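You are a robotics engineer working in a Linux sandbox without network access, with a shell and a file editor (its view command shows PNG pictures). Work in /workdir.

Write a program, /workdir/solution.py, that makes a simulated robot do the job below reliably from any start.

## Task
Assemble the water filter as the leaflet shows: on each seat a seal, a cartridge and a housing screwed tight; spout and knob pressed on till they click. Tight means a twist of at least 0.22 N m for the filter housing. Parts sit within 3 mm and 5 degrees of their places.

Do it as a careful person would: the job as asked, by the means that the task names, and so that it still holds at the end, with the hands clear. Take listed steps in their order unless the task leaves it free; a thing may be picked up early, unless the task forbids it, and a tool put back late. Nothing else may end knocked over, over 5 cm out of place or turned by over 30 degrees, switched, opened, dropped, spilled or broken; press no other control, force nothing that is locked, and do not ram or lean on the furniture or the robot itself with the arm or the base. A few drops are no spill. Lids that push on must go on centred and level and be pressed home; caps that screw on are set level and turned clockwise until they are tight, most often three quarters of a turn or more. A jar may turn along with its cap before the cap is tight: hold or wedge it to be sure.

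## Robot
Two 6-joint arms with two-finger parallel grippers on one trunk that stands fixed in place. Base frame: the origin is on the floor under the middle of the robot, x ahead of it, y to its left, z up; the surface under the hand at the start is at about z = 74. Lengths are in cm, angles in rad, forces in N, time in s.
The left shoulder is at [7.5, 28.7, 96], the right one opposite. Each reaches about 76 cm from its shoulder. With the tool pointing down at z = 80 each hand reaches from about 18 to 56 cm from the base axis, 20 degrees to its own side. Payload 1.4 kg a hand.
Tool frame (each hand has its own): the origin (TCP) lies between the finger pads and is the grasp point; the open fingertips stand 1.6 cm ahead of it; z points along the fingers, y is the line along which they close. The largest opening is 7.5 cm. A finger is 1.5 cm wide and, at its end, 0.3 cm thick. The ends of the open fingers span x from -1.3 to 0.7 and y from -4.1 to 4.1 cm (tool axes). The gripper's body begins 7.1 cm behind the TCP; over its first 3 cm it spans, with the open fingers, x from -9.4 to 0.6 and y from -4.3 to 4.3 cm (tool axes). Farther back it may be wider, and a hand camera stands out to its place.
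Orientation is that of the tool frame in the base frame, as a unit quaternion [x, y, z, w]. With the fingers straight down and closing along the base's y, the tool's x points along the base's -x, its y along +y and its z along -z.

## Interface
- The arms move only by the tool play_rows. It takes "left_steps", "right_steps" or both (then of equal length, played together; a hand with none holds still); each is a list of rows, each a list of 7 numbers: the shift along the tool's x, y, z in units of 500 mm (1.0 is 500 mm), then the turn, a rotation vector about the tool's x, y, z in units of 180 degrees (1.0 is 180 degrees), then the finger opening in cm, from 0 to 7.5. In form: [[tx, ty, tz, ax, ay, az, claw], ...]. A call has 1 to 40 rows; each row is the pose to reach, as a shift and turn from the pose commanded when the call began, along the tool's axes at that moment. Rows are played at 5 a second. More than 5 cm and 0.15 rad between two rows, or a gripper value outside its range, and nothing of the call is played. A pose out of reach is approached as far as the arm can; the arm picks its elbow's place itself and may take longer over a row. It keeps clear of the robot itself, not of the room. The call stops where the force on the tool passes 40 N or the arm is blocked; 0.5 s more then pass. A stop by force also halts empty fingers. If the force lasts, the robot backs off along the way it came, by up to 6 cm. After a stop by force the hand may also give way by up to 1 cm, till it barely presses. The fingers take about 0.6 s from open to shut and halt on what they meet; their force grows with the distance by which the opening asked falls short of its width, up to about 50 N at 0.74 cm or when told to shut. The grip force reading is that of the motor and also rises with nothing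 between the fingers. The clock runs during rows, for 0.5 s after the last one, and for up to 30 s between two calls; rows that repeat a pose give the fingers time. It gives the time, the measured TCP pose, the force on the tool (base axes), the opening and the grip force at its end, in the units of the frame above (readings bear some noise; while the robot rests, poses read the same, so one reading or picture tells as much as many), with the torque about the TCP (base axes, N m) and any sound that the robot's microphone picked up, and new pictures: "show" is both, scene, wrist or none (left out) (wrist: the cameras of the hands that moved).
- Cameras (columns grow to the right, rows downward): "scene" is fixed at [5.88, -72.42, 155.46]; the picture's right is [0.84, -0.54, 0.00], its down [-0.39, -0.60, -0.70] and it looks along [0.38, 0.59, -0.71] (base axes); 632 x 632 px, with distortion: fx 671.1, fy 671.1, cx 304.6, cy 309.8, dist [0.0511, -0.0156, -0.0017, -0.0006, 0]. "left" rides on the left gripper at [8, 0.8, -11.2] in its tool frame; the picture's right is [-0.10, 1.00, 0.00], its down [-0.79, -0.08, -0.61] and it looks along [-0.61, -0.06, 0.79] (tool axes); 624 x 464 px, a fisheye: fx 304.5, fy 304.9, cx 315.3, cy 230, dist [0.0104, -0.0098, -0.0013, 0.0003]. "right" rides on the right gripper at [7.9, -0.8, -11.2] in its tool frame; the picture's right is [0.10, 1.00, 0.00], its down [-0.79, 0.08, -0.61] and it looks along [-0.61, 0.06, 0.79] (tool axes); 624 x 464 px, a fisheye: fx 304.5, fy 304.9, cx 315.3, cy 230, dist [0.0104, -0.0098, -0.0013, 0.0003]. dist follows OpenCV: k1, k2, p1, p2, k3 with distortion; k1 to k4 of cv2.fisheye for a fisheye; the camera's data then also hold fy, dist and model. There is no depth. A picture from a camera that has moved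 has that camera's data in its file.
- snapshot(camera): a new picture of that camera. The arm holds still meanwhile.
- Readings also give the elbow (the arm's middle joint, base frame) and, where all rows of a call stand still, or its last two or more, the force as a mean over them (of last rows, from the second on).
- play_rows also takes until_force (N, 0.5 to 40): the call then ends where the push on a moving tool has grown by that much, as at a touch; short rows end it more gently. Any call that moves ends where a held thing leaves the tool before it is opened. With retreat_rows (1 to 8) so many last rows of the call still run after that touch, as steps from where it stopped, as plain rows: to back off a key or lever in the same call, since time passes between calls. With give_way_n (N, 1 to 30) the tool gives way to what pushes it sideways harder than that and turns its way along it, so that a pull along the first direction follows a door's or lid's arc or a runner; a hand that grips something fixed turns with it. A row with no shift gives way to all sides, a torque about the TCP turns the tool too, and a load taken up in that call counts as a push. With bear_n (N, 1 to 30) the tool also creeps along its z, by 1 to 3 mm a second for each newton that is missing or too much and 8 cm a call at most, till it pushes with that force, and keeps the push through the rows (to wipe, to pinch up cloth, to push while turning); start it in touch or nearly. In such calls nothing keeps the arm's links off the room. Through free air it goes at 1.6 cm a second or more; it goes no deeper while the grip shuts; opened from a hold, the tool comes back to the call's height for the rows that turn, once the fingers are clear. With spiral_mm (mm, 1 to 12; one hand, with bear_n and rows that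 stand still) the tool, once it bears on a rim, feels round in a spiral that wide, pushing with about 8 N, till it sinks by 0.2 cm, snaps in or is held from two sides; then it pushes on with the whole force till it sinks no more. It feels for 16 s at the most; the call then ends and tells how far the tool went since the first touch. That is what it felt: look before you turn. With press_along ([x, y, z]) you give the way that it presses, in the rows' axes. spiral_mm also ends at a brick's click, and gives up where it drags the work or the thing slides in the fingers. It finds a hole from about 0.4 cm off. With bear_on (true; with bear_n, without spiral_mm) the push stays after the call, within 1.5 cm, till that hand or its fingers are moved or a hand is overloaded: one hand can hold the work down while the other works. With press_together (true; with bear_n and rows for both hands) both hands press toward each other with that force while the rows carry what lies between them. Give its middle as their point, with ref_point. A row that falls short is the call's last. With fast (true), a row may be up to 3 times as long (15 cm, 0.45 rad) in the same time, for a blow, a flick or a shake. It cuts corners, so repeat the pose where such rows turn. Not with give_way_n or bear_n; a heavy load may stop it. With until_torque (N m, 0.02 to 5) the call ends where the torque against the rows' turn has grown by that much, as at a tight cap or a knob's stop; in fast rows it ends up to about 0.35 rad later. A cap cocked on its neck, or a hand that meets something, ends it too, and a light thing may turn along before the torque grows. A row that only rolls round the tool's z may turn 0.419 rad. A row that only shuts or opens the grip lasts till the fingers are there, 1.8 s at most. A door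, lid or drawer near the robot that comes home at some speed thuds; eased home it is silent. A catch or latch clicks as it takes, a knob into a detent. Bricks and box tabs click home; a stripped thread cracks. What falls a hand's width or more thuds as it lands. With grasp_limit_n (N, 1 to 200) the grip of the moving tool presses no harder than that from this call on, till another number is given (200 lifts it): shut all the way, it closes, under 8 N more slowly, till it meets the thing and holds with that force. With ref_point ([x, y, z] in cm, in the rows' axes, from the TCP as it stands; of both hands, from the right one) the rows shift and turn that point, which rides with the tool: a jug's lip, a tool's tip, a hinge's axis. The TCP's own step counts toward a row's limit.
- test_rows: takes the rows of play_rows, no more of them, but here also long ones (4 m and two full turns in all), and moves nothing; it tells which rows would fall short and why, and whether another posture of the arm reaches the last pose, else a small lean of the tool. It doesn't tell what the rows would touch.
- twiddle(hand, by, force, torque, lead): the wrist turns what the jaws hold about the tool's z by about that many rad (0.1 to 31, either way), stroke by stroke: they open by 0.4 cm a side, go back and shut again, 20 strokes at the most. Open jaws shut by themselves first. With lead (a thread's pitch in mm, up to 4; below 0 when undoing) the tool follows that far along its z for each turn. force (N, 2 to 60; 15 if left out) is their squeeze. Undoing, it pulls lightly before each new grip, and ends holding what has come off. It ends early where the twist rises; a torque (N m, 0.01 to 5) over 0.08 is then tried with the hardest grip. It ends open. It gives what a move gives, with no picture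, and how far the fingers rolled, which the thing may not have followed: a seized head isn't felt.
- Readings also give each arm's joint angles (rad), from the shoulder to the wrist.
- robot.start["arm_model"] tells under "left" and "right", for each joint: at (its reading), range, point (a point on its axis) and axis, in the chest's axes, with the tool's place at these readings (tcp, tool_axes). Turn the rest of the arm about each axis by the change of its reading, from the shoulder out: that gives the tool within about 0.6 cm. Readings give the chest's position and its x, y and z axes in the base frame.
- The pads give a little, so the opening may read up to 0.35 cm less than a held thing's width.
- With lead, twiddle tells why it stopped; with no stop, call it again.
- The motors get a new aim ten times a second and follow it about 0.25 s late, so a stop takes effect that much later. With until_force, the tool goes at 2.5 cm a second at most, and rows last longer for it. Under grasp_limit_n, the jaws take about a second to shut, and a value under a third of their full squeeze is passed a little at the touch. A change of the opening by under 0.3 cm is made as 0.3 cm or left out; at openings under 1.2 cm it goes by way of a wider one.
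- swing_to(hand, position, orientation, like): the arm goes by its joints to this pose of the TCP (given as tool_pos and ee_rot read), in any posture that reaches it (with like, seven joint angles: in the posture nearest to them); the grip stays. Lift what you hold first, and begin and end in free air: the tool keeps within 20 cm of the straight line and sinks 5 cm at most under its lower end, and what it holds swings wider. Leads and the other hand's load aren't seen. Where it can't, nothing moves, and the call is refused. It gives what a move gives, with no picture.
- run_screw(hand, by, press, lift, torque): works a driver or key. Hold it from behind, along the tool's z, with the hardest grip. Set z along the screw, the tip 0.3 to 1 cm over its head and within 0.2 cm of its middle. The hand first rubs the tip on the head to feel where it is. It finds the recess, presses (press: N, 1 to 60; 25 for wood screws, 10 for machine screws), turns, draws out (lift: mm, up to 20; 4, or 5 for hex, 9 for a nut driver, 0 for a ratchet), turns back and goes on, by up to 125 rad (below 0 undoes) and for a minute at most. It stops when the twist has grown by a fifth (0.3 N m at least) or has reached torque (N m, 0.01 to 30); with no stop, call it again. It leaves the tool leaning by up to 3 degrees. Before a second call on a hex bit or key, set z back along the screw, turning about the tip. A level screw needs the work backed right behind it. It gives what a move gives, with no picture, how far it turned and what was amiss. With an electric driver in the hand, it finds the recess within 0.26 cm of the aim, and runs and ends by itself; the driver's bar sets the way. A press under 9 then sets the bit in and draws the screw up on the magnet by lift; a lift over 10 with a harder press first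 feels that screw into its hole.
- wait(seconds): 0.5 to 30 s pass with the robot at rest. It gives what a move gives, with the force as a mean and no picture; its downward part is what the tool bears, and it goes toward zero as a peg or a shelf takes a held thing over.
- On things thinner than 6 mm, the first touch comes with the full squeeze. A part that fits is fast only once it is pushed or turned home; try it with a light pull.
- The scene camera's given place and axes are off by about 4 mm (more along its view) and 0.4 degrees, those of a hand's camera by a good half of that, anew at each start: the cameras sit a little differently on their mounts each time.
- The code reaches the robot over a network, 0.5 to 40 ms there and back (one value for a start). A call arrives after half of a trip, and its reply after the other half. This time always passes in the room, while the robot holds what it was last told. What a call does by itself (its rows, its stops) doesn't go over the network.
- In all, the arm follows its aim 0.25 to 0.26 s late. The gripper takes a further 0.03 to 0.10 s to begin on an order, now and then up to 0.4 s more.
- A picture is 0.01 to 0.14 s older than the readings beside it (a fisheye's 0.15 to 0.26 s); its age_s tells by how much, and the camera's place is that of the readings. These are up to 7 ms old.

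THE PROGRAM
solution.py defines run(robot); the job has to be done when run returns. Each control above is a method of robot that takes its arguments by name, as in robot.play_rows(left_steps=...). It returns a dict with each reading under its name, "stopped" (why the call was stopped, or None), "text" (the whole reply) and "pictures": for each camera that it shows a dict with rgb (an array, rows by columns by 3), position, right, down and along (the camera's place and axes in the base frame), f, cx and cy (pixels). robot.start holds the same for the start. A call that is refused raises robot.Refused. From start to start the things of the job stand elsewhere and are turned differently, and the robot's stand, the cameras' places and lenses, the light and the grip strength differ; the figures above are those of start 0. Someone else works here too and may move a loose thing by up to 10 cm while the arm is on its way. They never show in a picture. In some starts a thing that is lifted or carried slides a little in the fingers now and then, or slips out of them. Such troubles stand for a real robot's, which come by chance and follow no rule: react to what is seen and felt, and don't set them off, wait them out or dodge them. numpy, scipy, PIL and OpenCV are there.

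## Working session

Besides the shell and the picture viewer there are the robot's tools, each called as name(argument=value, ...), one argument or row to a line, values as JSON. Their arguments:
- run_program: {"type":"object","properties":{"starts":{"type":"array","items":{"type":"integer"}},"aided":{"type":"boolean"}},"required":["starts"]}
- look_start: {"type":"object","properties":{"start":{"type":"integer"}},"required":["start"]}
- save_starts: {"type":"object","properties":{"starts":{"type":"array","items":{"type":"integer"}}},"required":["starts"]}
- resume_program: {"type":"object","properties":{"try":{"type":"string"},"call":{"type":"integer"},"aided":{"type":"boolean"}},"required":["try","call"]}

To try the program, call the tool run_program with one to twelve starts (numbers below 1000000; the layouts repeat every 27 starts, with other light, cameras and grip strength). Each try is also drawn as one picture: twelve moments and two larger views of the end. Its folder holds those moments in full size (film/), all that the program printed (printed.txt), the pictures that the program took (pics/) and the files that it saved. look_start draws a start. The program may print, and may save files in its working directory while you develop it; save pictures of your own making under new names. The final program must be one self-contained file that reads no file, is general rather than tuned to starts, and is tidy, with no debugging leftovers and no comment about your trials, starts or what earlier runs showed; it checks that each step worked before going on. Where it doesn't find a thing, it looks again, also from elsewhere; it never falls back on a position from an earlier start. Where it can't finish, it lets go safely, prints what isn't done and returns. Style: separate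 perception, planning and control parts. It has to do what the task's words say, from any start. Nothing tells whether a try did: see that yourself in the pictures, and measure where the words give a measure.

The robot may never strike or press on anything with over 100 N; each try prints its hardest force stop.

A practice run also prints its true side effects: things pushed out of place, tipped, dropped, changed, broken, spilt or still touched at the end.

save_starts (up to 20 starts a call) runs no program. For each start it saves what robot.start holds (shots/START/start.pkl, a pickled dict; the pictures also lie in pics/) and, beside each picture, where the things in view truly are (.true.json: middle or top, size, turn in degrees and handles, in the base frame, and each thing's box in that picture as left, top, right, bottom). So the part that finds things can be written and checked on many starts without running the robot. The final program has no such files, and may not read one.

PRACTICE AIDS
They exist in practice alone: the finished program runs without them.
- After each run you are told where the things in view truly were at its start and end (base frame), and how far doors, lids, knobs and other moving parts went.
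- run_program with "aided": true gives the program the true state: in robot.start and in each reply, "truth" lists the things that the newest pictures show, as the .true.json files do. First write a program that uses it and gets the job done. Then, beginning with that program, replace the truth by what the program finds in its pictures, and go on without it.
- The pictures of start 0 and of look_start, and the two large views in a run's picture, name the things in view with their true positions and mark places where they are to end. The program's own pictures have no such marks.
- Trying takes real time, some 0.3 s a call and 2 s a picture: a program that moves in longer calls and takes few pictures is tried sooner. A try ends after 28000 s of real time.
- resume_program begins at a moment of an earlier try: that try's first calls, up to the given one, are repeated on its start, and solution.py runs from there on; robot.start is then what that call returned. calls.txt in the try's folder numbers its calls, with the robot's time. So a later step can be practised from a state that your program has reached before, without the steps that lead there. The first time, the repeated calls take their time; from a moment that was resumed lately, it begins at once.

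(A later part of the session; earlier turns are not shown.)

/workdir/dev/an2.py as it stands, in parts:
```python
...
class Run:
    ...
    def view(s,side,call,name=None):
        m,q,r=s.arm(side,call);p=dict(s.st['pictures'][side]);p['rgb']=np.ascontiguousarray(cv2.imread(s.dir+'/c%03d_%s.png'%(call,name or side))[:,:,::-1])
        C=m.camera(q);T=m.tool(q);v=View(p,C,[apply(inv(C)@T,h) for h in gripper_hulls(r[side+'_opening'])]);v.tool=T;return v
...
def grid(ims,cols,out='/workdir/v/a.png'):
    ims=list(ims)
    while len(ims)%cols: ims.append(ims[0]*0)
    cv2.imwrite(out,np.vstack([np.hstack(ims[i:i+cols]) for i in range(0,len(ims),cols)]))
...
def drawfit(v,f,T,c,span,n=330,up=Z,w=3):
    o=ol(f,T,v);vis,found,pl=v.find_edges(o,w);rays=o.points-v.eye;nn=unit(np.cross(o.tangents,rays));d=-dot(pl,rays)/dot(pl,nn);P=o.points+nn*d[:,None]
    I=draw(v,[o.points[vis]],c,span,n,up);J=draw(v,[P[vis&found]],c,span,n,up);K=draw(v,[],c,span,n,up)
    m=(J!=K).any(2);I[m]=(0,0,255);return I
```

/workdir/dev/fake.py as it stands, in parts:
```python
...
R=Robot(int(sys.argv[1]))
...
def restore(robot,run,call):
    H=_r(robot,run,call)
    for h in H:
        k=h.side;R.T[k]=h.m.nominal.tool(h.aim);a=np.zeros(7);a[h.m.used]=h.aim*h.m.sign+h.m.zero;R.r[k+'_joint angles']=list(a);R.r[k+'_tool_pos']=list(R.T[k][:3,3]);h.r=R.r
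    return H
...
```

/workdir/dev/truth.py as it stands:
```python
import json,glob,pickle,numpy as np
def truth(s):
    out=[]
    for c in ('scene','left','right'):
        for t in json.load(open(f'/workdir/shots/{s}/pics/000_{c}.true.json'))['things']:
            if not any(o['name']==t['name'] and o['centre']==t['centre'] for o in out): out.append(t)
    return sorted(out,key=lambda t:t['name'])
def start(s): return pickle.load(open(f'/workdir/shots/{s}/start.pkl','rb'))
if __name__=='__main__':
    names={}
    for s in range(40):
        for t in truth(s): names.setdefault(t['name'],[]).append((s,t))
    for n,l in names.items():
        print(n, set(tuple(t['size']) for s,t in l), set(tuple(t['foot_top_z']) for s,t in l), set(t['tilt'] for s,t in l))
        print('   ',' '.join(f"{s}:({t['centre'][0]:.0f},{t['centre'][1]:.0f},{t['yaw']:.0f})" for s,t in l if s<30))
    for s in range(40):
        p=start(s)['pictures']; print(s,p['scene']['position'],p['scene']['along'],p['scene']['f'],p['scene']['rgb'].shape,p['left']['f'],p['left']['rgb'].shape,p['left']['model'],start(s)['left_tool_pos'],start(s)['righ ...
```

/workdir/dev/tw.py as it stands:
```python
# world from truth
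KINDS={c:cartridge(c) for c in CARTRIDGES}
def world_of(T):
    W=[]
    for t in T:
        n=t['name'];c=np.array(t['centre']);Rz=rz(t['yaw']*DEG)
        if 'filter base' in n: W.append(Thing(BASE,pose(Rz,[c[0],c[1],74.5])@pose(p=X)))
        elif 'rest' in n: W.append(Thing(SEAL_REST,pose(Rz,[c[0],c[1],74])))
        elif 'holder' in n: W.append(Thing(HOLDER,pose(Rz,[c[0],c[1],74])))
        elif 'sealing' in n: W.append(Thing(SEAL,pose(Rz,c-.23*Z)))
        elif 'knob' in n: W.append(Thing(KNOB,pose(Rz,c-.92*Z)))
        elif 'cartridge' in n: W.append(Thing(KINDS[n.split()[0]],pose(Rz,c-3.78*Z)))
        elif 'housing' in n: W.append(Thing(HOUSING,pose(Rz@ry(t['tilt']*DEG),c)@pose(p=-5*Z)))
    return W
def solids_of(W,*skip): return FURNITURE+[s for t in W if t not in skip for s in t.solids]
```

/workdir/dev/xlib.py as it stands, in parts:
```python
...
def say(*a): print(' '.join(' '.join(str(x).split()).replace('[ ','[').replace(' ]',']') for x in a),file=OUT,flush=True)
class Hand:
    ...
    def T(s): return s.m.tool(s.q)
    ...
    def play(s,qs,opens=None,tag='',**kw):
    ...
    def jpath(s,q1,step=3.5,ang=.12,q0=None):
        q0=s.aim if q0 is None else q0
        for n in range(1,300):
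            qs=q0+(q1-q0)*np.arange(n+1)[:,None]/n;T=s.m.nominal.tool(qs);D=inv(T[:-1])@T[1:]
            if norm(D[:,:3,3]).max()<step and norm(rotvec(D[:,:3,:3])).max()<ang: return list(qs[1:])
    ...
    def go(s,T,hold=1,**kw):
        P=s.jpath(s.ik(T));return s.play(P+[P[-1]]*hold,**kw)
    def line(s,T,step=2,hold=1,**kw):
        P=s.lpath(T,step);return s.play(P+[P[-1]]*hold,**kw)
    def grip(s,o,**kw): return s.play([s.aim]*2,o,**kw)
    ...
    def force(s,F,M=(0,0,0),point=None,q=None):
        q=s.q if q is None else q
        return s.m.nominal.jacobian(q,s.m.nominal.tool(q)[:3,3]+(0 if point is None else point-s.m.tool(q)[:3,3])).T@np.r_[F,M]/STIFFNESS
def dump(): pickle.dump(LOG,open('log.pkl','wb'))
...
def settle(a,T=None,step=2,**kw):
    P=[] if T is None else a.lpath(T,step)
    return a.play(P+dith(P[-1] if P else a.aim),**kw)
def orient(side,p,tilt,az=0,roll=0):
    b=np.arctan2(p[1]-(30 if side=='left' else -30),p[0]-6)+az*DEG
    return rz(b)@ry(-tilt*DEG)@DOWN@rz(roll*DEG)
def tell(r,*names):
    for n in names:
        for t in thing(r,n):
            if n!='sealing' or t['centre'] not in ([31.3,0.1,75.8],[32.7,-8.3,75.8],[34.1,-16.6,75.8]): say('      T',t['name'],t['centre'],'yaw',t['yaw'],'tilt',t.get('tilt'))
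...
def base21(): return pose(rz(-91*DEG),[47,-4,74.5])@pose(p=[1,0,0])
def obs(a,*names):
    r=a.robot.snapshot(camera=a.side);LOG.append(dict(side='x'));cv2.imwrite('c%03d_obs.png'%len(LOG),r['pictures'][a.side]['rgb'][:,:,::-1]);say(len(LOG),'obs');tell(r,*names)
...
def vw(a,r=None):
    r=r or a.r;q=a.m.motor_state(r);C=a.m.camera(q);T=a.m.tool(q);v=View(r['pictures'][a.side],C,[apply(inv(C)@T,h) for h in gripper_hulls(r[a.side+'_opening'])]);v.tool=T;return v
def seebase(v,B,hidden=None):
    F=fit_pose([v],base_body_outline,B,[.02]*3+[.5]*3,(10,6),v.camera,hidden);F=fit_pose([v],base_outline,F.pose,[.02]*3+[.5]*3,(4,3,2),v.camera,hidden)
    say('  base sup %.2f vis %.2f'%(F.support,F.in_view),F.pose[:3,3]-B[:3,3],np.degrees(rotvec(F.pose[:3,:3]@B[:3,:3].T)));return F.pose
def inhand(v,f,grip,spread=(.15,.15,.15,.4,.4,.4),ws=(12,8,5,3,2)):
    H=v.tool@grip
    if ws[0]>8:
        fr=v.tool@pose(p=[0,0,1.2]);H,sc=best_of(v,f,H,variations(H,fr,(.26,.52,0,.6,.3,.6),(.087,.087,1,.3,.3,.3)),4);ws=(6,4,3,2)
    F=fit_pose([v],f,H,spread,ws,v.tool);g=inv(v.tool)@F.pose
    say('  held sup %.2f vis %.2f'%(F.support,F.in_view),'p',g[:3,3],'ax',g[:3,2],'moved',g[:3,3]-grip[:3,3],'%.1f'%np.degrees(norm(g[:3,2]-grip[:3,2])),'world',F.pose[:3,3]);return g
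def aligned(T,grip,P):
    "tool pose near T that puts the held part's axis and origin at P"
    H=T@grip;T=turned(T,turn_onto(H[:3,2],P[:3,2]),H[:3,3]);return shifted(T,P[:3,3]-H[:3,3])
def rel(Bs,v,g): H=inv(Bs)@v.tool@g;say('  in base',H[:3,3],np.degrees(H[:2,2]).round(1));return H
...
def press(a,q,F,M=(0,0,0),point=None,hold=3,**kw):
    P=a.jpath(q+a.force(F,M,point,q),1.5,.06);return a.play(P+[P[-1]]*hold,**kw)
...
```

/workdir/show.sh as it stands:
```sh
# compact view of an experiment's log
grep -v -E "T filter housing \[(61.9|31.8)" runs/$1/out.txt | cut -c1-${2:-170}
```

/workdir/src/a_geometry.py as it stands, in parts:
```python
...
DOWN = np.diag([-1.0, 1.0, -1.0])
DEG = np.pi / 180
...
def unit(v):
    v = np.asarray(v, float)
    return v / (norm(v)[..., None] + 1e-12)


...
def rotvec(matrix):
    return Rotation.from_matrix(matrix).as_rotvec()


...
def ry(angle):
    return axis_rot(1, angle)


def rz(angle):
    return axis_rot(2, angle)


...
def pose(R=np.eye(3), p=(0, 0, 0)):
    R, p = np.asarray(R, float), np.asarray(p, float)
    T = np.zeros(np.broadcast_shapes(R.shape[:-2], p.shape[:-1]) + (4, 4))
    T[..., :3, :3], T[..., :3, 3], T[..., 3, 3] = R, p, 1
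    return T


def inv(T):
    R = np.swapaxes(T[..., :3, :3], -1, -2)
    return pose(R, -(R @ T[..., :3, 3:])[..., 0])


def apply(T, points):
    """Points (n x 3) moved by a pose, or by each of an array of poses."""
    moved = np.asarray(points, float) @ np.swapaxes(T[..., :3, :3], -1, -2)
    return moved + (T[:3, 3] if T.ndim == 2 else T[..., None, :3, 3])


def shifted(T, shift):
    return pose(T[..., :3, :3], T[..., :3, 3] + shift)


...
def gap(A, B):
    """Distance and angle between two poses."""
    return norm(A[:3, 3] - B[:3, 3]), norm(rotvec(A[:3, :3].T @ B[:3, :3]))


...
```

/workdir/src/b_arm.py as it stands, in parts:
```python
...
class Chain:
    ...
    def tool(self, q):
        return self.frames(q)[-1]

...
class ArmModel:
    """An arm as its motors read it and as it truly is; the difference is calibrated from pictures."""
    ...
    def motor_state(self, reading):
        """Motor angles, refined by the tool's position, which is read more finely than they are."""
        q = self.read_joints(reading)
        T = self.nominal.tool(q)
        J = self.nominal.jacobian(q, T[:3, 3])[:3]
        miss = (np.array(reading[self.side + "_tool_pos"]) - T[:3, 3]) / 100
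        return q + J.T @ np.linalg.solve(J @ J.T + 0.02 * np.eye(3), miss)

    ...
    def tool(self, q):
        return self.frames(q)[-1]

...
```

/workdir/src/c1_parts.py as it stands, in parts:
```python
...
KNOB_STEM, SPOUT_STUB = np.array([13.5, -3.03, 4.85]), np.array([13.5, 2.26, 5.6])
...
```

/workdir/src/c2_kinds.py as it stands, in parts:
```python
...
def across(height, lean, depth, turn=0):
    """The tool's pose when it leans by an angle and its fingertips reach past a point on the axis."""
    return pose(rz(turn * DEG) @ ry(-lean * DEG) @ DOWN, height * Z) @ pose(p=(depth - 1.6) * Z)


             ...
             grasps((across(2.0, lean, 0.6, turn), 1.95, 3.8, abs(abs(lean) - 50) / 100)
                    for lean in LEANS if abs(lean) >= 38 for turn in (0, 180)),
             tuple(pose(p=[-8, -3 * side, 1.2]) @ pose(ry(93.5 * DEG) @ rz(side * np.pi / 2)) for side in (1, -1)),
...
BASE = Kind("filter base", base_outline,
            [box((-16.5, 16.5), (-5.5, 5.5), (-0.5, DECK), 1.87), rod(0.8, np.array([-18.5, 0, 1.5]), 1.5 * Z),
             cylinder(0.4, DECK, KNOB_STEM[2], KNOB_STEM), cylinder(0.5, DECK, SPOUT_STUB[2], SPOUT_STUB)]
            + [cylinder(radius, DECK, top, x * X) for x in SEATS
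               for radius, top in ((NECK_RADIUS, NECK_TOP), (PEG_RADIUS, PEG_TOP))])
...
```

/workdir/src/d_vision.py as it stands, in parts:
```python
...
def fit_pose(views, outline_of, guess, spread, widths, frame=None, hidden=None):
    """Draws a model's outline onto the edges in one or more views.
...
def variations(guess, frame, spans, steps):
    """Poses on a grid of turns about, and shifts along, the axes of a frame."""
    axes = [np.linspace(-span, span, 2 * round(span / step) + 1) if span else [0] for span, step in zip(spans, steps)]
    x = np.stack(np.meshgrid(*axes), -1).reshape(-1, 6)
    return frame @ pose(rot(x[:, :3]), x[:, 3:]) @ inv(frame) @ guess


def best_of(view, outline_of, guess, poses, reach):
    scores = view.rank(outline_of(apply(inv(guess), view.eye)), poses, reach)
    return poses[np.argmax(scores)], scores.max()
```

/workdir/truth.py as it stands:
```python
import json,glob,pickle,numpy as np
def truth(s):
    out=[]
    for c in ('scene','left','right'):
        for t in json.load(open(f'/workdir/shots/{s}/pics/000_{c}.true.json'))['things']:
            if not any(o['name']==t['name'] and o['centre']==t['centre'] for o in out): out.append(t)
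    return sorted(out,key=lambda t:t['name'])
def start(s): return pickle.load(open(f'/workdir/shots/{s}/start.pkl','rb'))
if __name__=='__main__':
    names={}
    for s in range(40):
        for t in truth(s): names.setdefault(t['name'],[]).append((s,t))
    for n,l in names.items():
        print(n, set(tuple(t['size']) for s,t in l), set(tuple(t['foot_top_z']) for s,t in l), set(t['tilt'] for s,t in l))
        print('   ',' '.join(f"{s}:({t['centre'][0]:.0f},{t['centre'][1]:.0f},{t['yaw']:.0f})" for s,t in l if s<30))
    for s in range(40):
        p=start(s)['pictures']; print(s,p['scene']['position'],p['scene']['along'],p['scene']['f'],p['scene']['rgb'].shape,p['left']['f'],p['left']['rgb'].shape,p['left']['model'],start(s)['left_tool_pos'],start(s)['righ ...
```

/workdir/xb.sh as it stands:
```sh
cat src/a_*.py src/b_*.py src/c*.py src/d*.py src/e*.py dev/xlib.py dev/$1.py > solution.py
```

```bash
cd /workdir && sh show.sh 020_start21 260 | sed 's/ p \[[^]]*\]//; s/ world.*//' | grep -v -E "back|  [rl] t"
```

```text
191 grip r t436.5 2 dr [-0.4 -0.2 0.5] dp [-0.06 0.04 -0.06] F [1.4 0.5 -0.2] [0.17 0.19 0.15] o 5.5 59.9  
192 more r t438.0 5 dr [-0.4 -0.5 4.1] dp [-0.14 0.09 -0.06] F [4. -0.7 0.2] [-0.08 0.4 0.86] o 5.5 59.9  
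T filter housing [47.0, -2.3, 83.1] yaw 137.0 tilt 0
193 more r t439.6 5 dr [-0.5 -0.2 5.4] dp [-0.17 0.08 -0.07] F [4.7 -2.2 1.4] [0.2 0.1 1.04] o 5.5 60.0  
T filter housing [46.9, -2.3, 83.1] yaw 135.0 tilt 0
194 more r t441.2 5 dr [-0.6 -0. 6.5] dp [-0.39 0.03 -0.07] F [6. -3.4 2.6] [-0.06 0.71 1.48] o 5.5 59.5  
T filter housing [46.7, -2.4, 83.1] yaw 132.0 tilt 0
195 more r t442.8 5 dr [-1. 0.5 7.3] dp [-0.62 -0.01 -0.1] F [1.2 -5.9 3.6] [0.14 0.29 1.53] o 5.5 59.5  
T filter housing [46.5, -2.4, 83.1] yaw 129.0 tilt 0
196 more r t444.3 5 dr [-1.5 0.5 7.] dp [-0.62 0.04 -0.11] F [4.1 -3.7 2.5] [-0.04 0.67 1.43] o 5.51 60.1  
T filter housing [46.4, -2.4, 83.1] yaw 128.0 tilt 0
197 more r t445.9 5 dr [-1.1 0.5 5.4] dp [-0.58 0.13 -0.05] F [3.8 -1. -0.2] [-0.04 0.45 1.03] o 5.48 59.3  
T filter housing [46.2, -2.4, 83.1] yaw 127.0 tilt 0
203 pre l t459.8 16 dr [-0.3 0.2 0.2] dp [-0.14 0.09 -0.] F [-1. -0.7 0.6] [0.01 -0.01 -0.03] o 4.6 0.0  
knob [-0.38 -0.36 -0.33] 0.9038461538461539
204 at l t462.7 12 dr [-0.2 0.3 0.2] dp [-0.12 0.08 0.08] F [-0.6 0. 1.] [-0.01 -0.02 0.02] o 4.6 0.0  
205 grip l t463.9 2 dr [-0.2 0.2 0.1] dp [-0.07 0.05 0.1] F [-0.4 0.1 0.6] [-0.01 0.04 -0.01] o 2.69 59.8  
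206 lift l t465.4 5 dr [-0.3 0.5 0.1] dp [-0.37 -0.04 -0.38] F [1. 0.6 -3.] [-0.02 -0.02 -0.01] o 2.69 59.5  
T tap knob [48.9, 34.9, 78.4] yaw -171.0 tilt 1
held sup 1.00 vis 0.63 ax [-0.7 -0.01 -0.71] moved [0.01 0.11 -0.05] 0.4
210 above l t476.6 11 dr [0.1 0.3 -0.1] dp [-0.12 0.1 -0.12] F [0.2 -1.2 -0.1] [0.02 0.01 0.01] o 2.69 59.8  
base sup 0.27 vis 0.42 [0.02 -0.81 -0.36] [-0.29 0.19 -1.78]
held sup 1.00 vis 0.63 ax [-0.7 -0.02 -0.71] moved [0.04 -0.01 -0.06] 0.6
in base [12.67 -2.88 5.77] [0.4 -0.5]
T tap knob [43.6, -18.4, 80.8] yaw 137.0 tilt 1
211 above l t479.2 10 dr [-0.1 0.3 0.1] dp [0.04 0.08 -0.01] F [0.4 -1.2 -0.2] [0. 0.02 -0.04] o 2.69 59.9  
base sup 0.30 vis 0.40 [-0.77 -0.24 0.04] [0.55 1.74 -1.15]
held sup 0.94 vis 0.63 ax [-0.71 -0.02 -0.71] moved [-0.03 0.01 0.02] 0.8
in base [13.87 -2.45 4.92] [-0.6 -0.6]
T tap knob [43.5, -19.1, 80.2] yaw 137.0 tilt 1
212 above l t481.6 9 dr [-0.5 -0.5 0.4] dp [0.33 0.02 0.21] F [0.7 -1.4 0.] [-0.03 -0.02 0.] o 2.69 60.5  
base sup 0.18 vis 0.41 [-0.29 0.05 -0.22] [0.13 1.06 -0.42]
held sup 0.91 vis 0.63 ax [-0.71 -0.01 -0.7] moved [0.01 0. -0.01] 0.2
in base [13.77 -3.29 5.02] [-0. 0.4]
T tap knob [43.3, -18.7, 80.1] yaw 138.0 tilt 1
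213 above l t484.0 9 dr [-0.1 0.4 0.2] dp [-0.06 0.09 -0.09] F [-0.4 -0.5 -0.9] [0. -0.03 -0.02] o 2.69 59.7  
base sup 0.34 vis 0.42 [-0.41 -0.39 -0.01] [0.6 1.78 -1.63]
held sup 0.76 vis 0.63 ax [-0.7 -0.02 -0.71] moved [0.02 0. -0.01] 0.8
in base [12.97 -2.79 3.95] [-0.9 -1.]
T tap knob [43.4, -18.4, 79.2] yaw 137.0 tilt 1
214 obs
215 press 4 l t485.8 6 dr [-4.9 -3.2 0.2] dp [1.25 -1.8 2.81] F [0.3 -0.2 2.4] [0.01 -0.03 0.06] o 2.69 59.7  
z [12.94 -2.93 3.75]
T tap knob [43.3, -18.4, 79.1] yaw 137.0 tilt 1
216 press 8 l t487.6 6 dr [-9.7 -6.6 0.4] dp [2.64 -3.75 5.4] F [0.8 -1. 6.] [-0.01 0.03 0.06] o 2.69 59.6  
z [12.91 -3.02 3.58]
T tap knob [43.3, -18.4, 79.1] yaw 138.0 tilt 1
217 press 12 l t489.3 6 dr [-14.2 -9.8 0.5] dp [4.08 -5.78 7.67] F [0.5 -0.9 10.7] [-0.05 0.03 0.01] o 2.69 60.6  
z [12.81 -3.17 3.35]
T tap knob [43.3, -18.4, 79.1] yaw 138.0 tilt 1
218 press 16 l t491.6 6 dr [-21.1 -15. 0.8] dp [6.35 -8.79 10.78] F [0.3 -0.9 13.7] [-0.02 -0.09 0.] o 2.69 60.0 stopped in row 6 (left hand): the arm was blocked (hand on something outside); the commanded pose is now the measured one 
 ['stops so far: 1']
z [13.62 -2.5 4.31]
T tap knob [43.8, -18.9, 79.6] yaw 138.0 tilt 2
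 ['stops so far: 1']
 ['stops so far: 1']
 ['stops so far: 1']
T tap knob [43.6, -18.5, 78.9] yaw 137.0 tilt 15
222 obs
```

```bash
cd /workdir
cat > dev/x15.py <<'E'
def run(robot):
  try:
    B=base21();L,R=restore(robot,'019_start21',188)
    R.play(R.jpath(R.q));R.grip(7);R.line(R.m.tool(R.aim)@pose(p=-6*Z));R.go(R.view(apply(B,KNOB_STEM),30,25,110,.45))
    f=knob_outline;p=np.array([49.2,34.9,74]);P=pose(p=p);G0=pose(rz(10*DEG),p)@across(1.25,45,.45)
    L.go(shifted(G0,17*Z),opens=4.6);settle(L,G0@pose(p=[0,0,-4]),show='wrist',tag='pre');v=vw(L)
    F=fit_pose([v],f,P,[.01]*3+[.5,.5,.2],(12,8,5,3,2));say('knob',F.pose[:3,3]-p,F.support);G0=shifted(G0,F.pose[:3,3]-p)
    settle(L,G0,1,tag='at');L.play([L.aim]*2,0,grasp_limit_n=200,tag='grip');g=inv(L.T)@F.pose
    r=L.line(shifted(G0,4*Z),hold=2,show='wrist',tag='lift');tell(r,'knob');g=inhand(vw(L),f,g,(.05,.05,.05,.3,.3,.3),ws=(8,6,4,3,2))
    L.line(shifted(G0,17*Z));T=pose(rz(-42*DEG),apply(B,KNOB_STEM))@across(1.15,45,.55)
    at=lambda Bs,h:aligned(T,g,Bs@pose(p=[*KNOB_STEM[:2],h]))
    L.go(shifted(at(B,14),-8*X));L.line(at(B,8));Bs=B
    for h in (5.6,5.3,4.6,4.0):
        r=settle(L,at(Bs,h),1,show='wrist',tag='above');v=vw(L);Bs=seebase(v,B);g=inhand(v,f,g,(.03,.03,.03,.2,.2,.2),ws=(6,4,3,2));rel(Bs,v,g);tell(r,'knob')
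    obs(R);q=L.q
    for F in (3,6,9,12,14):
        r=press(L,q,-F*Z,tag='press %d'%F,show='wrist');say('   z',apply(inv(Bs)@L.T@g,0*X));tell(r,'knob')
        if r['stopped']: break
    press(L,L.q,0*Z);L.grip(4.5);r=L.line(L.m.tool(L.aim)@pose(p=[0,0,-6]),show='wrist');tell(r,'knob');obs(R)
    L.line(shifted(L.m.tool(L.aim),[-6,6,10]));L.go(pose(DOWN,[25,45,98]))
  finally: dump()
E
sh xb.sh x15 && python3 dev/fake.py 21 && grep -c UNREACH /tmp/fake/out.txt
```

```text
fake ok 55.99999999999999 26
1
```

```bash
cd /workdir && grep -A1 UNREACH /tmp/fake/out.txt | cut -c1-200; sed -i 's/30,25,110,.45/30,25,80,.45/' dev/x15.py && sh xb.sh x15 && python3 dev/fake.py 21 && grep -c UNREACH /tmp/fake/out.txt
```

```text
UNREACHABLE [48.3 -31.14 91.68] -0.5330764361301987 [-0.27 1.12 -1.05 0.5 0.76 2.28]
192  r t7.6 21 p [48.29 -31.14 91.68] dr [0. -0. -0.] dp [0. -0. 0.] F [-0.1 -1.2 -1.] [0.01 -0.05 0.] o 7.0 0.0  
fake ok 54.79999999999999 26
0
```

resume_program(
  try="019_start21",
  call=188,
  aided=true,
)

```text
start 21: the program ran to its end; ended at 487 s after 27 calls; force stops 0; side effects: none; picture: runs/021_start21/film.png
truly, at the start (base frame, cm): water filter base middle [47.0, -4.0, 77.3], turned -91.0 degrees; sealing ring middle [31.3, 0.1, 75.8], turned -81.0 degrees; white sediment cartridge middle [65.9, 25.4, 77.8], turned -91.0 degrees; sealing ring middle [32.7, -8.3, 75.8], turned -81.0 degrees; black carbon cartridge middle [42.5, 34.4, 77.8], turned 146.0 degrees; sealing ring middle [34.1, -16.6, 75.8], turned -81.0 degrees; orange mineral cartridge middle [59.8, 13.4, 77.8], turned -134.0 degrees; filter housing middle [61.9, -21.1, 76.8], turned -3.0 degrees; filter housing middle [31.8, -28.5, 76.8], turned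 63.0 degrees; filter housing middle [40.7, -30.1, 76.8], turned 152.0 degrees; swivel spout middle [36.2, -41.3, 75.0], turned -3.0 degrees; tap knob middle [49.2, 34.9, 74.9], turned -170.0 degrees; seal rest middle [32.7, -8.3, 74.8], turned -81.0 degrees; spout holder middle [56.5, -34.0, 75.5], turned -90.0 degrees
truly, at the end (base frame, cm): water filter base middle [47.0, -4.0, 77.3], turned -91.0 degrees; sealing ring middle [47.1, 6.5, 77.8], turned -79.0 degrees; white sediment cartridge middle [65.9, 25.4, 77.8], turned -91.0 degrees; sealing ring middle [47.0, -2.3, 77.8], turned -84.0 degrees; black carbon cartridge middle [47.0, -2.4, 82.9], turned 94.0 degrees; sealing ring middle [46.8, -11.1, 77.8], turned -48.0 degrees; orange mineral cartridge middle [59.8, 13.4, 77.8], turned -134.0 degrees; filter housing middle [61.9, -21.1, 76.8], turned -3.0 degrees; filter housing middle [31.8, -28.5, 76.8], turned 63.0 degrees; filter housing middle [47.0, -2.3, 83.1], turned 138.0 degrees; swivel spout middle [36.2, -41.3, 75.0], turned -3.0 degrees; tap knob middle [43.7, -18.4, 79.3], turned 137.0 degrees; spout holder middle [56.5, -34.0, 75.5], turned -90.0 degrees; seal rest middle [32.6, -8.3, 74.8], turned -80.0 degrees
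```

```bash
cd /workdir && sh show.sh 021_start21 260 | sed 's/ p \[[^]]*\]//; s/ world.*//' | grep -v -E "back|  [rl] t|stops so"
```

```text
194 pre l t444.9 16 dr [-0.2 0.2 0.1] dp [-0.14 -0. -0.13] F [-0.1 -0.5 -0.4] [0. 0. 0.01] o 4.6 0.1  
knob [-0.41 -0.3 -0.29] 0.8846153846153846
195 at l t447.9 12 dr [-0.4 0.3 -0.] dp [-0.18 -0.07 -0.05] F [-0.6 0.7 -0.5] [-0.02 -0.07 -0.03] o 4.6 0.1  
196 grip l t449.1 2 dr [-0.4 0.3 0.] dp [-0.19 -0.05 -0.06] F [-0. -0. 0.2] [-0.03 -0.04 0.] o 2.68 59.5  
197 lift l t450.6 5 dr [-0.4 0.6 0.1] dp [-0.33 0.01 -0.28] F [0.1 -0.7 -2.2] [-0.03 -0.02 0.01] o 2.68 60.2  
T tap knob [49.0, 35.0, 78.7] yaw -171.0 tilt 0
held sup 1.00 vis 0.62 ax [-0.71 -0.02 -0.71] moved [0.02 0.05 -0.08] 0.9
201 above l t461.8 11 dr [-0. 0.4 -0.1] dp [-0.02 0.04 0.17] F [-0.5 1.2 0.1] [0. -0.03 -0.02] o 2.68 59.6  
base sup 0.64 vis 0.41 [0.03 0.1 0.04] [-0.31 0.35 0.14]
held sup 1.00 vis 0.62 ax [-0.7 -0.02 -0.71] moved [0.04 0.01 -0.05] 0.3
in base [13.53 -3.2 5.64] [0.2 -0.2]
T tap knob [43.6, -18.6, 81.1] yaw 137.0 tilt 1
202 above l t464.2 9 dr [0. 0.3 0.1] dp [0.02 0.17 -0.11] F [0. -0.5 -0.7] [0. 0.01 -0.03] o 2.68 59.7  
base sup 0.58 vis 0.41 [-0.03 0.08 0.06] [-0.24 0.4 0.28]
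held sup 0.97 vis 0.63 ax [-0.7 -0.03 -0.71] moved [-0.03 -0.03 0.04] 0.6
in base [13.35 -2.98 5.17] [0.1 -0.2]
T tap knob [43.8, -18.3, 80.6] yaw 137.0 tilt 1
203 above l t466.6 9 dr [-0.2 0.3 0.2] dp [-0.04 0.08 0.15] F [0.3 -1.3 0.2] [0. 0.01 0.01] o 2.68 60.2  
base sup 0.50 vis 0.41 [-0.06 0.07 0.04] [-0.28 0.38 0.3]
held sup 0.97 vis 0.62 ax [-0.71 -0.03 -0.71] moved [-0.01 0.02 0.01] 0.7
in base [13.4 -3.03 4.75] [-0. 1.1]
T tap knob [43.8, -18.4, 80.2] yaw 137.0 tilt 2
204 above l t468.9 9 dr [-0.2 0.3 0.] dp [-0.03 0.09 0.18] F [-0.9 0.5 0.1] [-0.03 0. 0.01] o 2.68 59.6  
base sup 0.38 vis 0.41 [-0.08 0.09 0.03] [-0.13 0.36 0.38]
held sup 1.00 vis 0.62 ax [-0.7 -0.02 -0.71] moved [-0.01 -0.01 0.03] 0.4
in base [13.45 -3.06 4.21] [-0.8 0.2]
T tap knob [43.7, -18.4, 79.6] yaw 137.0 tilt 1
205 obs
206 press 3 l t470.6 5 dr [-3.7 -2.5 0.1] dp [0.99 -1.3 2.18] F [1.7 -2.3 1.7] [0.07 0. 0.] o 2.68 59.6  
z [13.39 -3.1 4.09]
T tap knob [43.7, -18.4, 79.6] yaw 137.0 tilt 1
207 press 6 l t472.1 5 dr [-7.3 -5. 0.2] dp [1.95 -2.78 3.98] F [1.3 -1.9 3.4] [0. -0.06 -0.01] o 2.68 59.9  
z [13.42 -3.24 3.72]
T tap knob [43.7, -18.4, 79.3] yaw 137.0 tilt 1
208 press 9 l t473.7 5 dr [-10.6 -7.5 0.2] dp [3.05 -4.29 5.81] F [1.2 -2. 6.8] [-0.12 -0.13 0.02] o 2.68 59.7  
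z [13.38 -3.3 3.54]
T tap knob [43.7, -18.4, 79.3] yaw 137.0 tilt 1
209 press 12 l t475.7 5 dr [-14.6 -10.7 0.4] dp [4.47 -6.04 8.05] F [0.1 -1. 9.5] [-0.08 -0.08 0.02] o 2.68 60.5 stopped in row 5 (left hand): the arm was blocked; the commanded pose is now the measured one 
z [13.53 -3.06 3.94]
T tap knob [43.8, -18.5, 79.3] yaw 137.0 tilt 1
T tap knob [43.7, -18.4, 79.3] yaw 137.0 tilt 0
213 obs
```

```bash
cd /workdir && cat > dev/bl.py <<'E'
exec(open('/workdir/dev/an2.py').read())
seen=set()
for run in sorted(os.listdir('/workdir/runs'))[5:]:
    try: R=Run(run)
    except Exception as e: continue
    for i,x in enumerate(R.L):
        if 'r' not in x or 'aim' not in x: continue
        m=ArmModel(R.st,x['side']);q=m.motor_state(x['r']);d,a=gap(m.nominal.tool(q),m.nominal.tool(x['aim']));key=(i,round(d,3))
        if key in seen or d<5.5: continue
        seen.add(key);print(run[:3],i+1,x['tag'],'%.1f %.1f'%(d,a/DEG),np.round(x['aim']-q,3).tolist(),x['r'][x['side']+'_contact_force'],(x['r']['stopped'] or '')[:75])
E
python3 dev/bl.py; sed -n '205,210p' runs/021_start21/calls.txt | cut -c1-250
```

```text
006 57 touch 6.9 0.3 [0.001, 0.163, 0.015, -0.181, 0.004, 0.0] [0.5, 0.2, -0.2] stopped in row 2 (left hand): the force on the tool changed by as much as w
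006 72 ff 10 5.9 11.2 [-0.001, 0.043, 0.024, 0.129, 0.014, 0.0] [1.7, -0.7, 7.7] 
006 73 ff 20 11.1 21.5 [-0.001, 0.085, 0.048, 0.242, 0.023, 0.004] [1.1, -0.5, 16.3] 
006 74 ff 30 18.1 35.6 [-0.0, 0.131, 0.083, 0.406, 0.038, 0.004] [-1.4, -0.3, 2.8] stopped in row 6 (left hand): the arm was blocked (hand on something outsid
006 75 ff 10 5.9 10.8 [0.0, 0.034, 0.038, 0.117, 0.014, 0.002] [1.6, -1.1, 10.6] 
007 16  16.7 50.0 [-0.24, 0.086, 0.204, -0.142, -0.226, -0.568] [4.9, 8.8, 2.7] 
007 17 pre 16.7 50.1 [-0.241, 0.087, 0.203, -0.142, -0.226, -0.57] [9.0, 6.7, 3.8] 
007 18 at 19.2 50.1 [-0.241, 0.155, 0.254, -0.261, -0.226, -0.57] [8.7, 6.7, 3.5] 
007 19 close 19.0 49.7 [-0.238, 0.154, 0.254, -0.264, -0.22, -0.57] [7.5, 7.6, 2.2] 
007 20 close 18.9 49.4 [-0.235, 0.153, 0.254, -0.263, -0.22, -0.568] [6.8, 7.5, 3.3] 
007 21 lift 16.8 47.5 [-0.222, 0.073, 0.319, -0.314, -0.227, -0.556] [2.6, 8.6, -1.5] 
007 22  15.6 45.4 [-0.207, 0.018, 0.397, -0.358, -0.203, -0.544] [1.9, 6.4, -3.6] 
007 23  15.6 42.0 [-0.215, 0.436, -0.364, -0.056, -0.096, -0.511] [2.1, -0.9, 0.8] 
007 24 above 15.8 42.2 [-0.214, 0.457, -0.388, -0.048, -0.093, -0.516] [3.6, -3.0, 1.1] 
007 26 down 15.6 42.0 [-0.209, 0.466, -0.411, -0.034, -0.095, -0.516] [-1.7, 0.3, -0.3] 
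007 28  15.6 42.0 [-0.21, 0.466, -0.411, -0.034, -0.095, -0.516] [-0.1, 0.0, -0.2] 
007 29 off 15.6 42.1 [-0.214, 0.444, -0.378, -0.051, -0.095, -0.513] [0.5, -0.9, -0.2] 
014 73 press 10 6.5 11.4 [0.0, 0.059, 0.039, 0.101, 0.005, -0.001] [0.8, -0.7, 9.7] 
014 74 press 15 9.5 16.9 [-0.0, 0.09, 0.055, 0.151, 0.007, -0.002] [1.6, -1.1, 14.2] 
014 75 press 20 12.5 22.6 [0.003, 0.119, 0.075, 0.201, 0.007, -0.002] [0.2, -0.8, 18.1] 
020 216 press 8 7.2 11.8 [0.0, 0.057, 0.027, 0.12, 0.0, -0.009] [0.2, -1.4, 4.9] 
020 217 press 12 10.6 17.3 [0.0, 0.084, 0.045, 0.172, -0.001, -0.01] [-0.1, -2.1, 10.0] 
020 218 press 16 15.5 26.0 [0.0, 0.117, 0.07, 0.266, -0.006, -0.013] [0.5, -1.8, -0.4] stopped in row 6 (left hand): the arm was blocked (hand on something outsid
021 208 press 9 7.9 13.0 [0.0, 0.055, 0.041, 0.131, 0.001, -0.006] [1.2, -1.6, 7.4] 
021 209 press 12 11.1 18.2 [0.0, 0.08, 0.059, 0.177, -0.005, -0.004] [-0.8, -0.6, 0.7] stopped in row 5 (left hand): the arm was blocked; the commanded pose is no
205 469.0 s snapshot
206 470.6 s play_rows
207 472.1 s play_rows
208 473.7 s play_rows
209 475.7 s play_rows
210 477.1 s play_rows
```

```bash
cd /workdir
cat > dev/x16.py <<'E'
def run(robot):
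  try:
    B=base21();L,R=restore(robot,'021_start21',215)
    top=apply(B,[*KNOB_STEM[:2],3.85+1.9]);Rg=orient('right',top,12);G=lambda p:pose(Rg,p)@pose(p=[-.65,0,-1.6])
    R.go(G(top+12*Z),opens=0);r=settle(R,G(top+2.5*Z),show='wrist',tag='pre');v=vw(R);Bs=seebase(v,B);top=apply(Bs,[*KNOB_STEM[:2],3.85+1.9])
    F=fit_pose([v],knob_outline,pose(p=top-1.9*Z),[.01]*3+[.1,.1,.3],(6,4,3,2));say('knob',apply(inv(Bs),F.pose[:3,3]),F.support)
    settle(R,G(top-.1*Z),1,tag='at');q=R.q
    for F in (6,10,13,16,19,22,25,28,32):
        r=press(R,q,-F*Z,point=top,tag='press %d'%F,show='wrist',hold=2);tell(r,'knob')
        if r['stopped'] or 'click' in r['text']: break
    press(R,R.q,0*Z);r=settle(R,G(top+2.5*Z),show='wrist');tell(r,'knob');v=vw(R);Bs=seebase(v,B)
    F=fit_pose([v],knob_outline,pose(p=top-2.2*Z),[.01]*3+[.1,.1,.3],(6,4,3,2));say('knob',apply(inv(Bs),F.pose[:3,3]),F.support)
    R.line(G(top+12*Z))
    R.go(R.view([38,-41,75],22,70,0,.3),opens=7.5,hold=2,show='wrist');tell(R.r,'swivel')
  finally: dump()
E
sh xb.sh x16 && python3 dev/fake.py 21 && grep -c UNREACH /tmp/fake/out.txt; tail -1 runs/021_start21/calls.txt
```

```text
fake ok 28.200000000000003 16
0
215 487.4 s play_rows
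```

resume_program(
  try="021_start21",
  call=215,
  aided=true,
)

```text
start 21: the program ran to its end; ended at 517 s after 16 calls; force stops 0; side effects: none; picture: runs/022_start21/film.png
truly, at the start (base frame, cm): water filter base middle [47.0, -4.0, 77.3], turned -91.0 degrees; sealing ring middle [31.3, 0.1, 75.8], turned -81.0 degrees; white sediment cartridge middle [65.9, 25.4, 77.8], turned -91.0 degrees; sealing ring middle [32.7, -8.3, 75.8], turned -81.0 degrees; black carbon cartridge middle [42.5, 34.4, 77.8], turned 146.0 degrees; sealing ring middle [34.1, -16.6, 75.8], turned -81.0 degrees; orange mineral cartridge middle [59.8, 13.4, 77.8], turned -134.0 degrees; filter housing middle [61.9, -21.1, 76.8], turned -3.0 degrees; filter housing middle [31.8, -28.5, 76.8], turned 63.0 degrees; filter housing middle [40.7, -30.1, 76.8], turned 152.0 degrees; swivel spout middle [36.2, -41.3, 75.0], turned -3.0 degrees; tap knob middle [49.2, 34.9, 74.9], turned -170.0 degrees; seal rest middle [32.7, -8.3, 74.8], turned -81.0 degrees; spout holder middle [56.5, -34.0, 75.5], turned -90.0 degrees
truly, at the end (base frame, cm): water filter base middle [47.0, -4.0, 77.3], turned -91.0 degrees; sealing ring middle [47.1, 6.5, 77.8], turned -79.0 degrees; white sediment cartridge middle [65.9, 25.4, 77.8], turned -91.0 degrees; sealing ring middle [47.0, -2.3, 77.8], turned -84.0 degrees; black carbon cartridge middle [47.0, -2.4, 82.9], turned 94.0 degrees; sealing ring middle [46.8, -11.1, 77.8], turned -48.0 degrees; orange mineral cartridge middle [59.8, 13.4, 77.8], turned -134.0 degrees; filter housing middle [61.9, -21.1, 76.8], turned -3.0 degrees; filter housing middle [31.8, -28.5, 76.8], turned 63.0 degrees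; filter housing middle [47.0, -2.3, 83.1], turned 138.0 degrees; swivel spout middle [36.2, -41.3, 75.0], turned -3.0 degrees; tap knob middle [43.7, -18.4, 79.2], turned 138.0 degrees; spout holder middle [56.5, -34.0, 75.5], turned -90.0 degrees; seal rest middle [32.6, -8.3, 74.8], turned -80.0 degrees
```

```bash
cd /workdir && sh show.sh 022_start21 260 | sed 's/ world.*//' | grep -v -E "back|stops so"
```

```text
216  r t490.7 14 p [44.02 -18.31 93.67] dr [-0.5 0.3 0.7] dp [0.03 0.05 -0.28] F [1.9 0.2 0.1] [0. 0.01 0.01] o 0.22 0.0  
217 pre r t493.8 13 p [44.08 -18.41 84.3] dr [-0.6 0.2 0.9] dp [0.09 -0.05 -0.15] F [-0.8 -0.1 0.2] [-0.01 -0.03 -0.02] o 0.0 45.9  
base sup 0.69 vis 0.96 [-0.28 0.01 -0.15] [-0.24 0.39 0.18]
knob [13.44 -2.91 3.47] 0.9038461538461539
218 at r t496.6 11 p [43.98 -18.42 81.78] dr [-0.4 -0. 0.8] dp [0.19 -0.09 0.] F [-2. -0.9 0.6] [-0.01 -0.03 0.] o 0.0 45.6  
219 press 6 r t498.0 4 p [43.97 -18.44 81.6] dr [1. -2.7 0.5] dp [1.33 0.5 1.21] F [-1.7 -0.1 5.2] [-0.02 0.07 0.] o 0.0 45.9  
T tap knob [43.7, -18.5, 79.3] yaw 138.0 tilt 0
220 press 10 r t499.1 3 p [43.93 -18.48 81.51] dr [1.7 -4.8 0.5] dp [2.2 0.81 1.98] F [1. 0.7 8.8] [-0.01 0.14 0.02] o 0.0 45.9  
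T tap knob [43.7, -18.5, 79.3] yaw 138.0 tilt 0
221 press 13 r t500.3 3 p [43.94 -18.55 81.44] dr [2.2 -6.4 0.5] dp [2.92 1.01 2.53] F [-0.1 0.9 11.3] [-0.06 0.17 -0.04] o 0.0 46.2  
T tap knob [43.7, -18.5, 79.3] yaw 138.0 tilt 1
222 press 16 r t501.5 3 p [43.92 -18.51 81.39] dr [2.9 -8. 0.6] dp [3.61 1.32 3.07] F [2. 1. 13.9] [-0.01 0.11 -0.03] o 0.0 45.6  
T tap knob [43.7, -18.5, 79.3] yaw 138.0 tilt 1
223 press 19 r t502.6 3 p [43.88 -18.54 81.21] dr [3.5 -9.5 0.5] dp [4.31 1.57 3.46] F [1.7 2.3 16.2] [-0.13 0.16 -0.02] o 0.0 46.2  [('heard', 'snap')]
T tap knob [43.7, -18.4, 79.2] yaw 138.0 tilt 0
224 press 22 r t503.8 3 p [43.81 -18.54 81.15] dr [4.1 -10.9 0.5] dp [4.97 1.84 3.94] F [1.2 1.5 19.1] [-0.05 0.22 -0.04] o 0.0 46.0  
T tap knob [43.7, -18.4, 79.2] yaw 138.0 tilt 0
225 press 25 r t505.0 3 p [43.65 -18.61 81.01] dr [4.3 -12.2 0.6] dp [5.56 2.05 4.32] F [1.9 1.6 20.9] [-0.05 0.18 0.] o 0.0 45.6  
T tap knob [43.7, -18.4, 79.2] yaw 138.0 tilt 0
226 press 28 r t506.1 3 p [43.55 -18.66 80.89] dr [4.9 -13.6 0.6] dp [6.2 2.3 4.7] F [1.6 1.7 23.5] [-0.1 0.16 -0.02] o 0.0 46.1  
T tap knob [43.7, -18.4, 79.2] yaw 138.0 tilt 0
227 press 32 r t507.3 3 p [43.5 -18.67 80.78] dr [5.8 -15.5 0.5] dp [7.17 2.67 5.19] F [1. 2.6 26.3] [-0.14 0.18 0.02] o 0.0 45.9  
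T tap knob [43.7, -18.4, 79.2] yaw 138.0 tilt 0
228  r t509.8 10 p [44.04 -18.44 81.54] dr [0.4 -1.2 0.9] dp [0.54 0.23 0.76] F [-1.3 0.1 4.5] [-0.03 0.04 -0.03] o 0.0 46.1  
229  r t512.4 10 p [43.94 -18.38 84.35] dr [-0.5 -0.1 0.9] dp [0.15 -0.05 -0.02] F [-0.9 -0.7 0.3] [0.01 -0.01 0.02] o 0.0 46.2  
T tap knob [43.7, -18.4, 79.2] yaw 138.0 tilt 0
base sup 0.68 vis 0.96 [-0.2 -0.06 -0.15] [-0.17 0.41 0.08]
knob [13.43 -2.9 3.34] 0.9423076923076923
230  r t514.2 6 p [44. -18.37 93.36] dr [-0.6 0.5 0.9] dp [0.2 -0.04 -0.52] F [-0.6 0.5 -0.5] [0. -0.01 0.01] o 0.0 45.8  
231  r t516.9 11 p [38.83 -41.19 84.98] dr [-0.9 -0.5 0.7] dp [0.53 -0.23 0.53] F [-0.9 -0.4 0.8] [0.02 0.04 -0.01] o 7.46 0.1  
T swivel spout [36.2, -41.3, 75.0] yaw -3.0 tilt 94
```

```bash
cd /workdir
sed -i 's/for turn in (0, 180))/for turn in (90, -90))/' src/c2_kinds.py
cat > dev/x17.py <<'E'
def run(robot):
  try:
    B=base21();L,R=restore(robot,'021_start21',205);q=L.q
    def ramp(F,n,hold,back,tag):
        d=L.force(F,q=q);P=[q+d*i/n for i in list(range(1,n+1))+[n]*hold+(list(range(n-1,-1,-1)) if back else [])]
        r=L.play(P,tag=tag,show='wrist');tell(r,'knob');return r
    out=unit((L.T[:3,3]-L.m.true.origin)*[1,1,0])
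    r=ramp(-22*Z+0*out,12,1,1,'plain 22 and back')
    if 'heard' not in r:
        L.play(L.jpath(q));r=ramp(-24*Z+8*out,10,1,1,'out 24 and back')
    L.play(L.jpath(q))
    for F in (20,30):
        r=L.play([q]*10,bear_n=F,press_along=(L.T[:3,:3].T@-Z).tolist(),tag='bear %d'%F,show='wrist');tell(r,'knob');L.aim=L.q;q=L.q
  finally: dump()
E
sh xb.sh x17 && python3 dev/fake.py 21 && grep -c UNREACH /tmp/fake/out.txt
```

```text
fake ok 16.6 6
0
```

resume_program(
  try="021_start21",
  call=205,
  aided=true,
)

```text
start 21: the program ran to its end; ended at 479 s after 4 calls; force stops 1, the hardest at 40 N; side effects: wf knob is still touched; picture: runs/023_start21/film.png
truly, at the start (base frame, cm): water filter base middle [47.0, -4.0, 77.3], turned -91.0 degrees; sealing ring middle [31.3, 0.1, 75.8], turned -81.0 degrees; white sediment cartridge middle [65.9, 25.4, 77.8], turned -91.0 degrees; sealing ring middle [32.7, -8.3, 75.8], turned -81.0 degrees; black carbon cartridge middle [42.5, 34.4, 77.8], turned 146.0 degrees; sealing ring middle [34.1, -16.6, 75.8], turned -81.0 degrees; orange mineral cartridge middle [59.8, 13.4, 77.8], turned -134.0 degrees; filter housing middle [61.9, -21.1, 76.8], turned -3.0 degrees; filter housing middle [31.8, -28.5, 76.8], turned 63.0 degrees; filter housing middle [40.7, -30.1, 76.8], turned 152.0 degrees; swivel spout middle [36.2, -41.3, 75.0], turned -3.0 degrees; tap knob middle [49.2, 34.9, 74.9], turned -170.0 degrees; seal rest middle [32.7, -8.3, 74.8], turned -81.0 degrees; spout holder middle [56.5, -34.0, 75.5], turned -90.0 degrees
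truly, at the end (base frame, cm): water filter base middle [47.0, -4.0, 77.3], turned -91.0 degrees; sealing ring middle [47.1, 6.5, 77.8], turned -79.0 degrees; white sediment cartridge middle [65.9, 25.4, 77.8], turned -91.0 degrees; sealing ring middle [47.0, -2.2, 77.8], turned -84.0 degrees; black carbon cartridge middle [47.0, -2.4, 82.9], turned 94.0 degrees; sealing ring middle [46.8, -11.1, 77.8], turned -48.0 degrees; orange mineral cartridge middle [59.8, 13.4, 77.8], turned -134.0 degrees; filter housing middle [61.9, -21.1, 76.8], turned -3.0 degrees; filter housing middle [31.8, -28.5, 76.8], turned 63.0 degrees; filter housing middle [47.0, -2.3, 83.1], turned 138.0 degrees; swivel spout middle [36.2, -41.3, 75.0], turned -3.0 degrees; tap knob middle [43.7, -18.4, 79.2], turned 137.0 degrees; seal rest middle [32.6, -8.3, 74.8], turned -80.0 degrees; spout holder middle [56.5, -34.0, 75.5], turned -90.0 degrees; leaflet middle [83.2, -9.4, 87.3], turned -97.0 degrees
```

```bash
cd /workdir && sh show.sh 023_start21 300 | sed 's/ world.*//' | grep -v -E "stops so"
```

```text
206 plain 22 and back l t474.6 25 p [42.95 -17.74 80.42] dr [-0.1 -0.3 -0.1] dp [-0.06 -0.08 -0.37] F [1.7 -2.6 -3.4] [0.09 -0.1 -0.06] o 2.68 59.9  [('heard', 'snap')]
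 ['heard: snap']
T tap knob [43.7, -18.4, 79.2] yaw 137.0 tilt 1
207  l t475.3 1 p [43.01 -17.69 80.35] dr [-0.1 -0.2 -0.1] dp [0.01 -0.03 -0.43] F [-0.2 0. -2.8] [0.08 -0.09 0.01] o 2.68 59.8  
208 bear 20 l t477.9 10 p [42.99 -17.73 79.98] dr [0.2 -0.6 0.2] dp [-0.01 -0.07 -0.81] F [-6.3 7.9 9.7] [0.12 -0.13 0.04] o 2.68 60.2  
T tap knob [43.7, -18.4, 79.2] yaw 137.0 tilt 1
209 bear 30 l t479.4 10 p [43.02 -17.66 80.32] dr [0.9 -0.2 0.2] dp [0.03 0.07 0.34] F [-15.4 19.2 21.] [-0.05 0. 0.01] o 2.68 60.1 stopped in row 6 (left hand): the force on the tool passed its limit at 40 N (the readings are from after the stop); the commanded pose is now the measured one 
T tap knob [43.7, -18.4, 79.2] yaw 137.0 tilt 0
```

```bash
cd /workdir
cat > dev/hv6.py <<'E'
__name__='x';exec(open('/workdir/dev/dims.py').read())
f=spout_outline;P0=pose(rz(-93*DEG)@ry(93.5*DEG)@rz(90*DEG),[34.07,-33.2,75.25]);print(P0[:3,0],P0[:3,2]);ims=[]
for run,c in (('022_start21',231),('012_start21',21),('012_start21',24)):
    v=Run(run).view('right',c);fr=pose(p=apply(P0,[2,0,8]))
    P,sc=best_of(v,f,P0,variations(P0,fr,(0,0,.07,1,1,0),(1,1,.035,.2,.2,1)),3)
    F=fit_pose([v],f,P,[.01,.01,.05,.4,.4,.1],(4,3,2),fr);print(sc,'%.2f %.2f'%(F.support,F.in_view),F.pose[:3,3]-P0[:3,3],np.degrees(rotvec(F.pose[:3,:3]@P0[:3,:3].T)))
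    ims+=[drawfit(v,f,F.pose,apply(P0,[2.5,0,8]),18,440,P0[:3,2]),drawfit(v,f,F.pose,apply(P0,[0,0,2.5]),7,440,P0[:3,2])]
grid(ims[::2]+ims[1::2],3)
E
python3 dev/hv6.py
```

```text
[ 1.   -0.05 -0.  ] [-0.05 -1.   -0.06]
0.9703703 0.89 1.00 [-0.54 -0.1   0.09] [-0.26 -0.06  0.61]
0.95 0.78 0.98 [-0.7  -0.06  0.03] [-0.13 -0.08  1.09]
0.2888889 0.72 0.28 [-0.12  0.22 -0.01] [-0.01 -0.01 -0.9 ]
```

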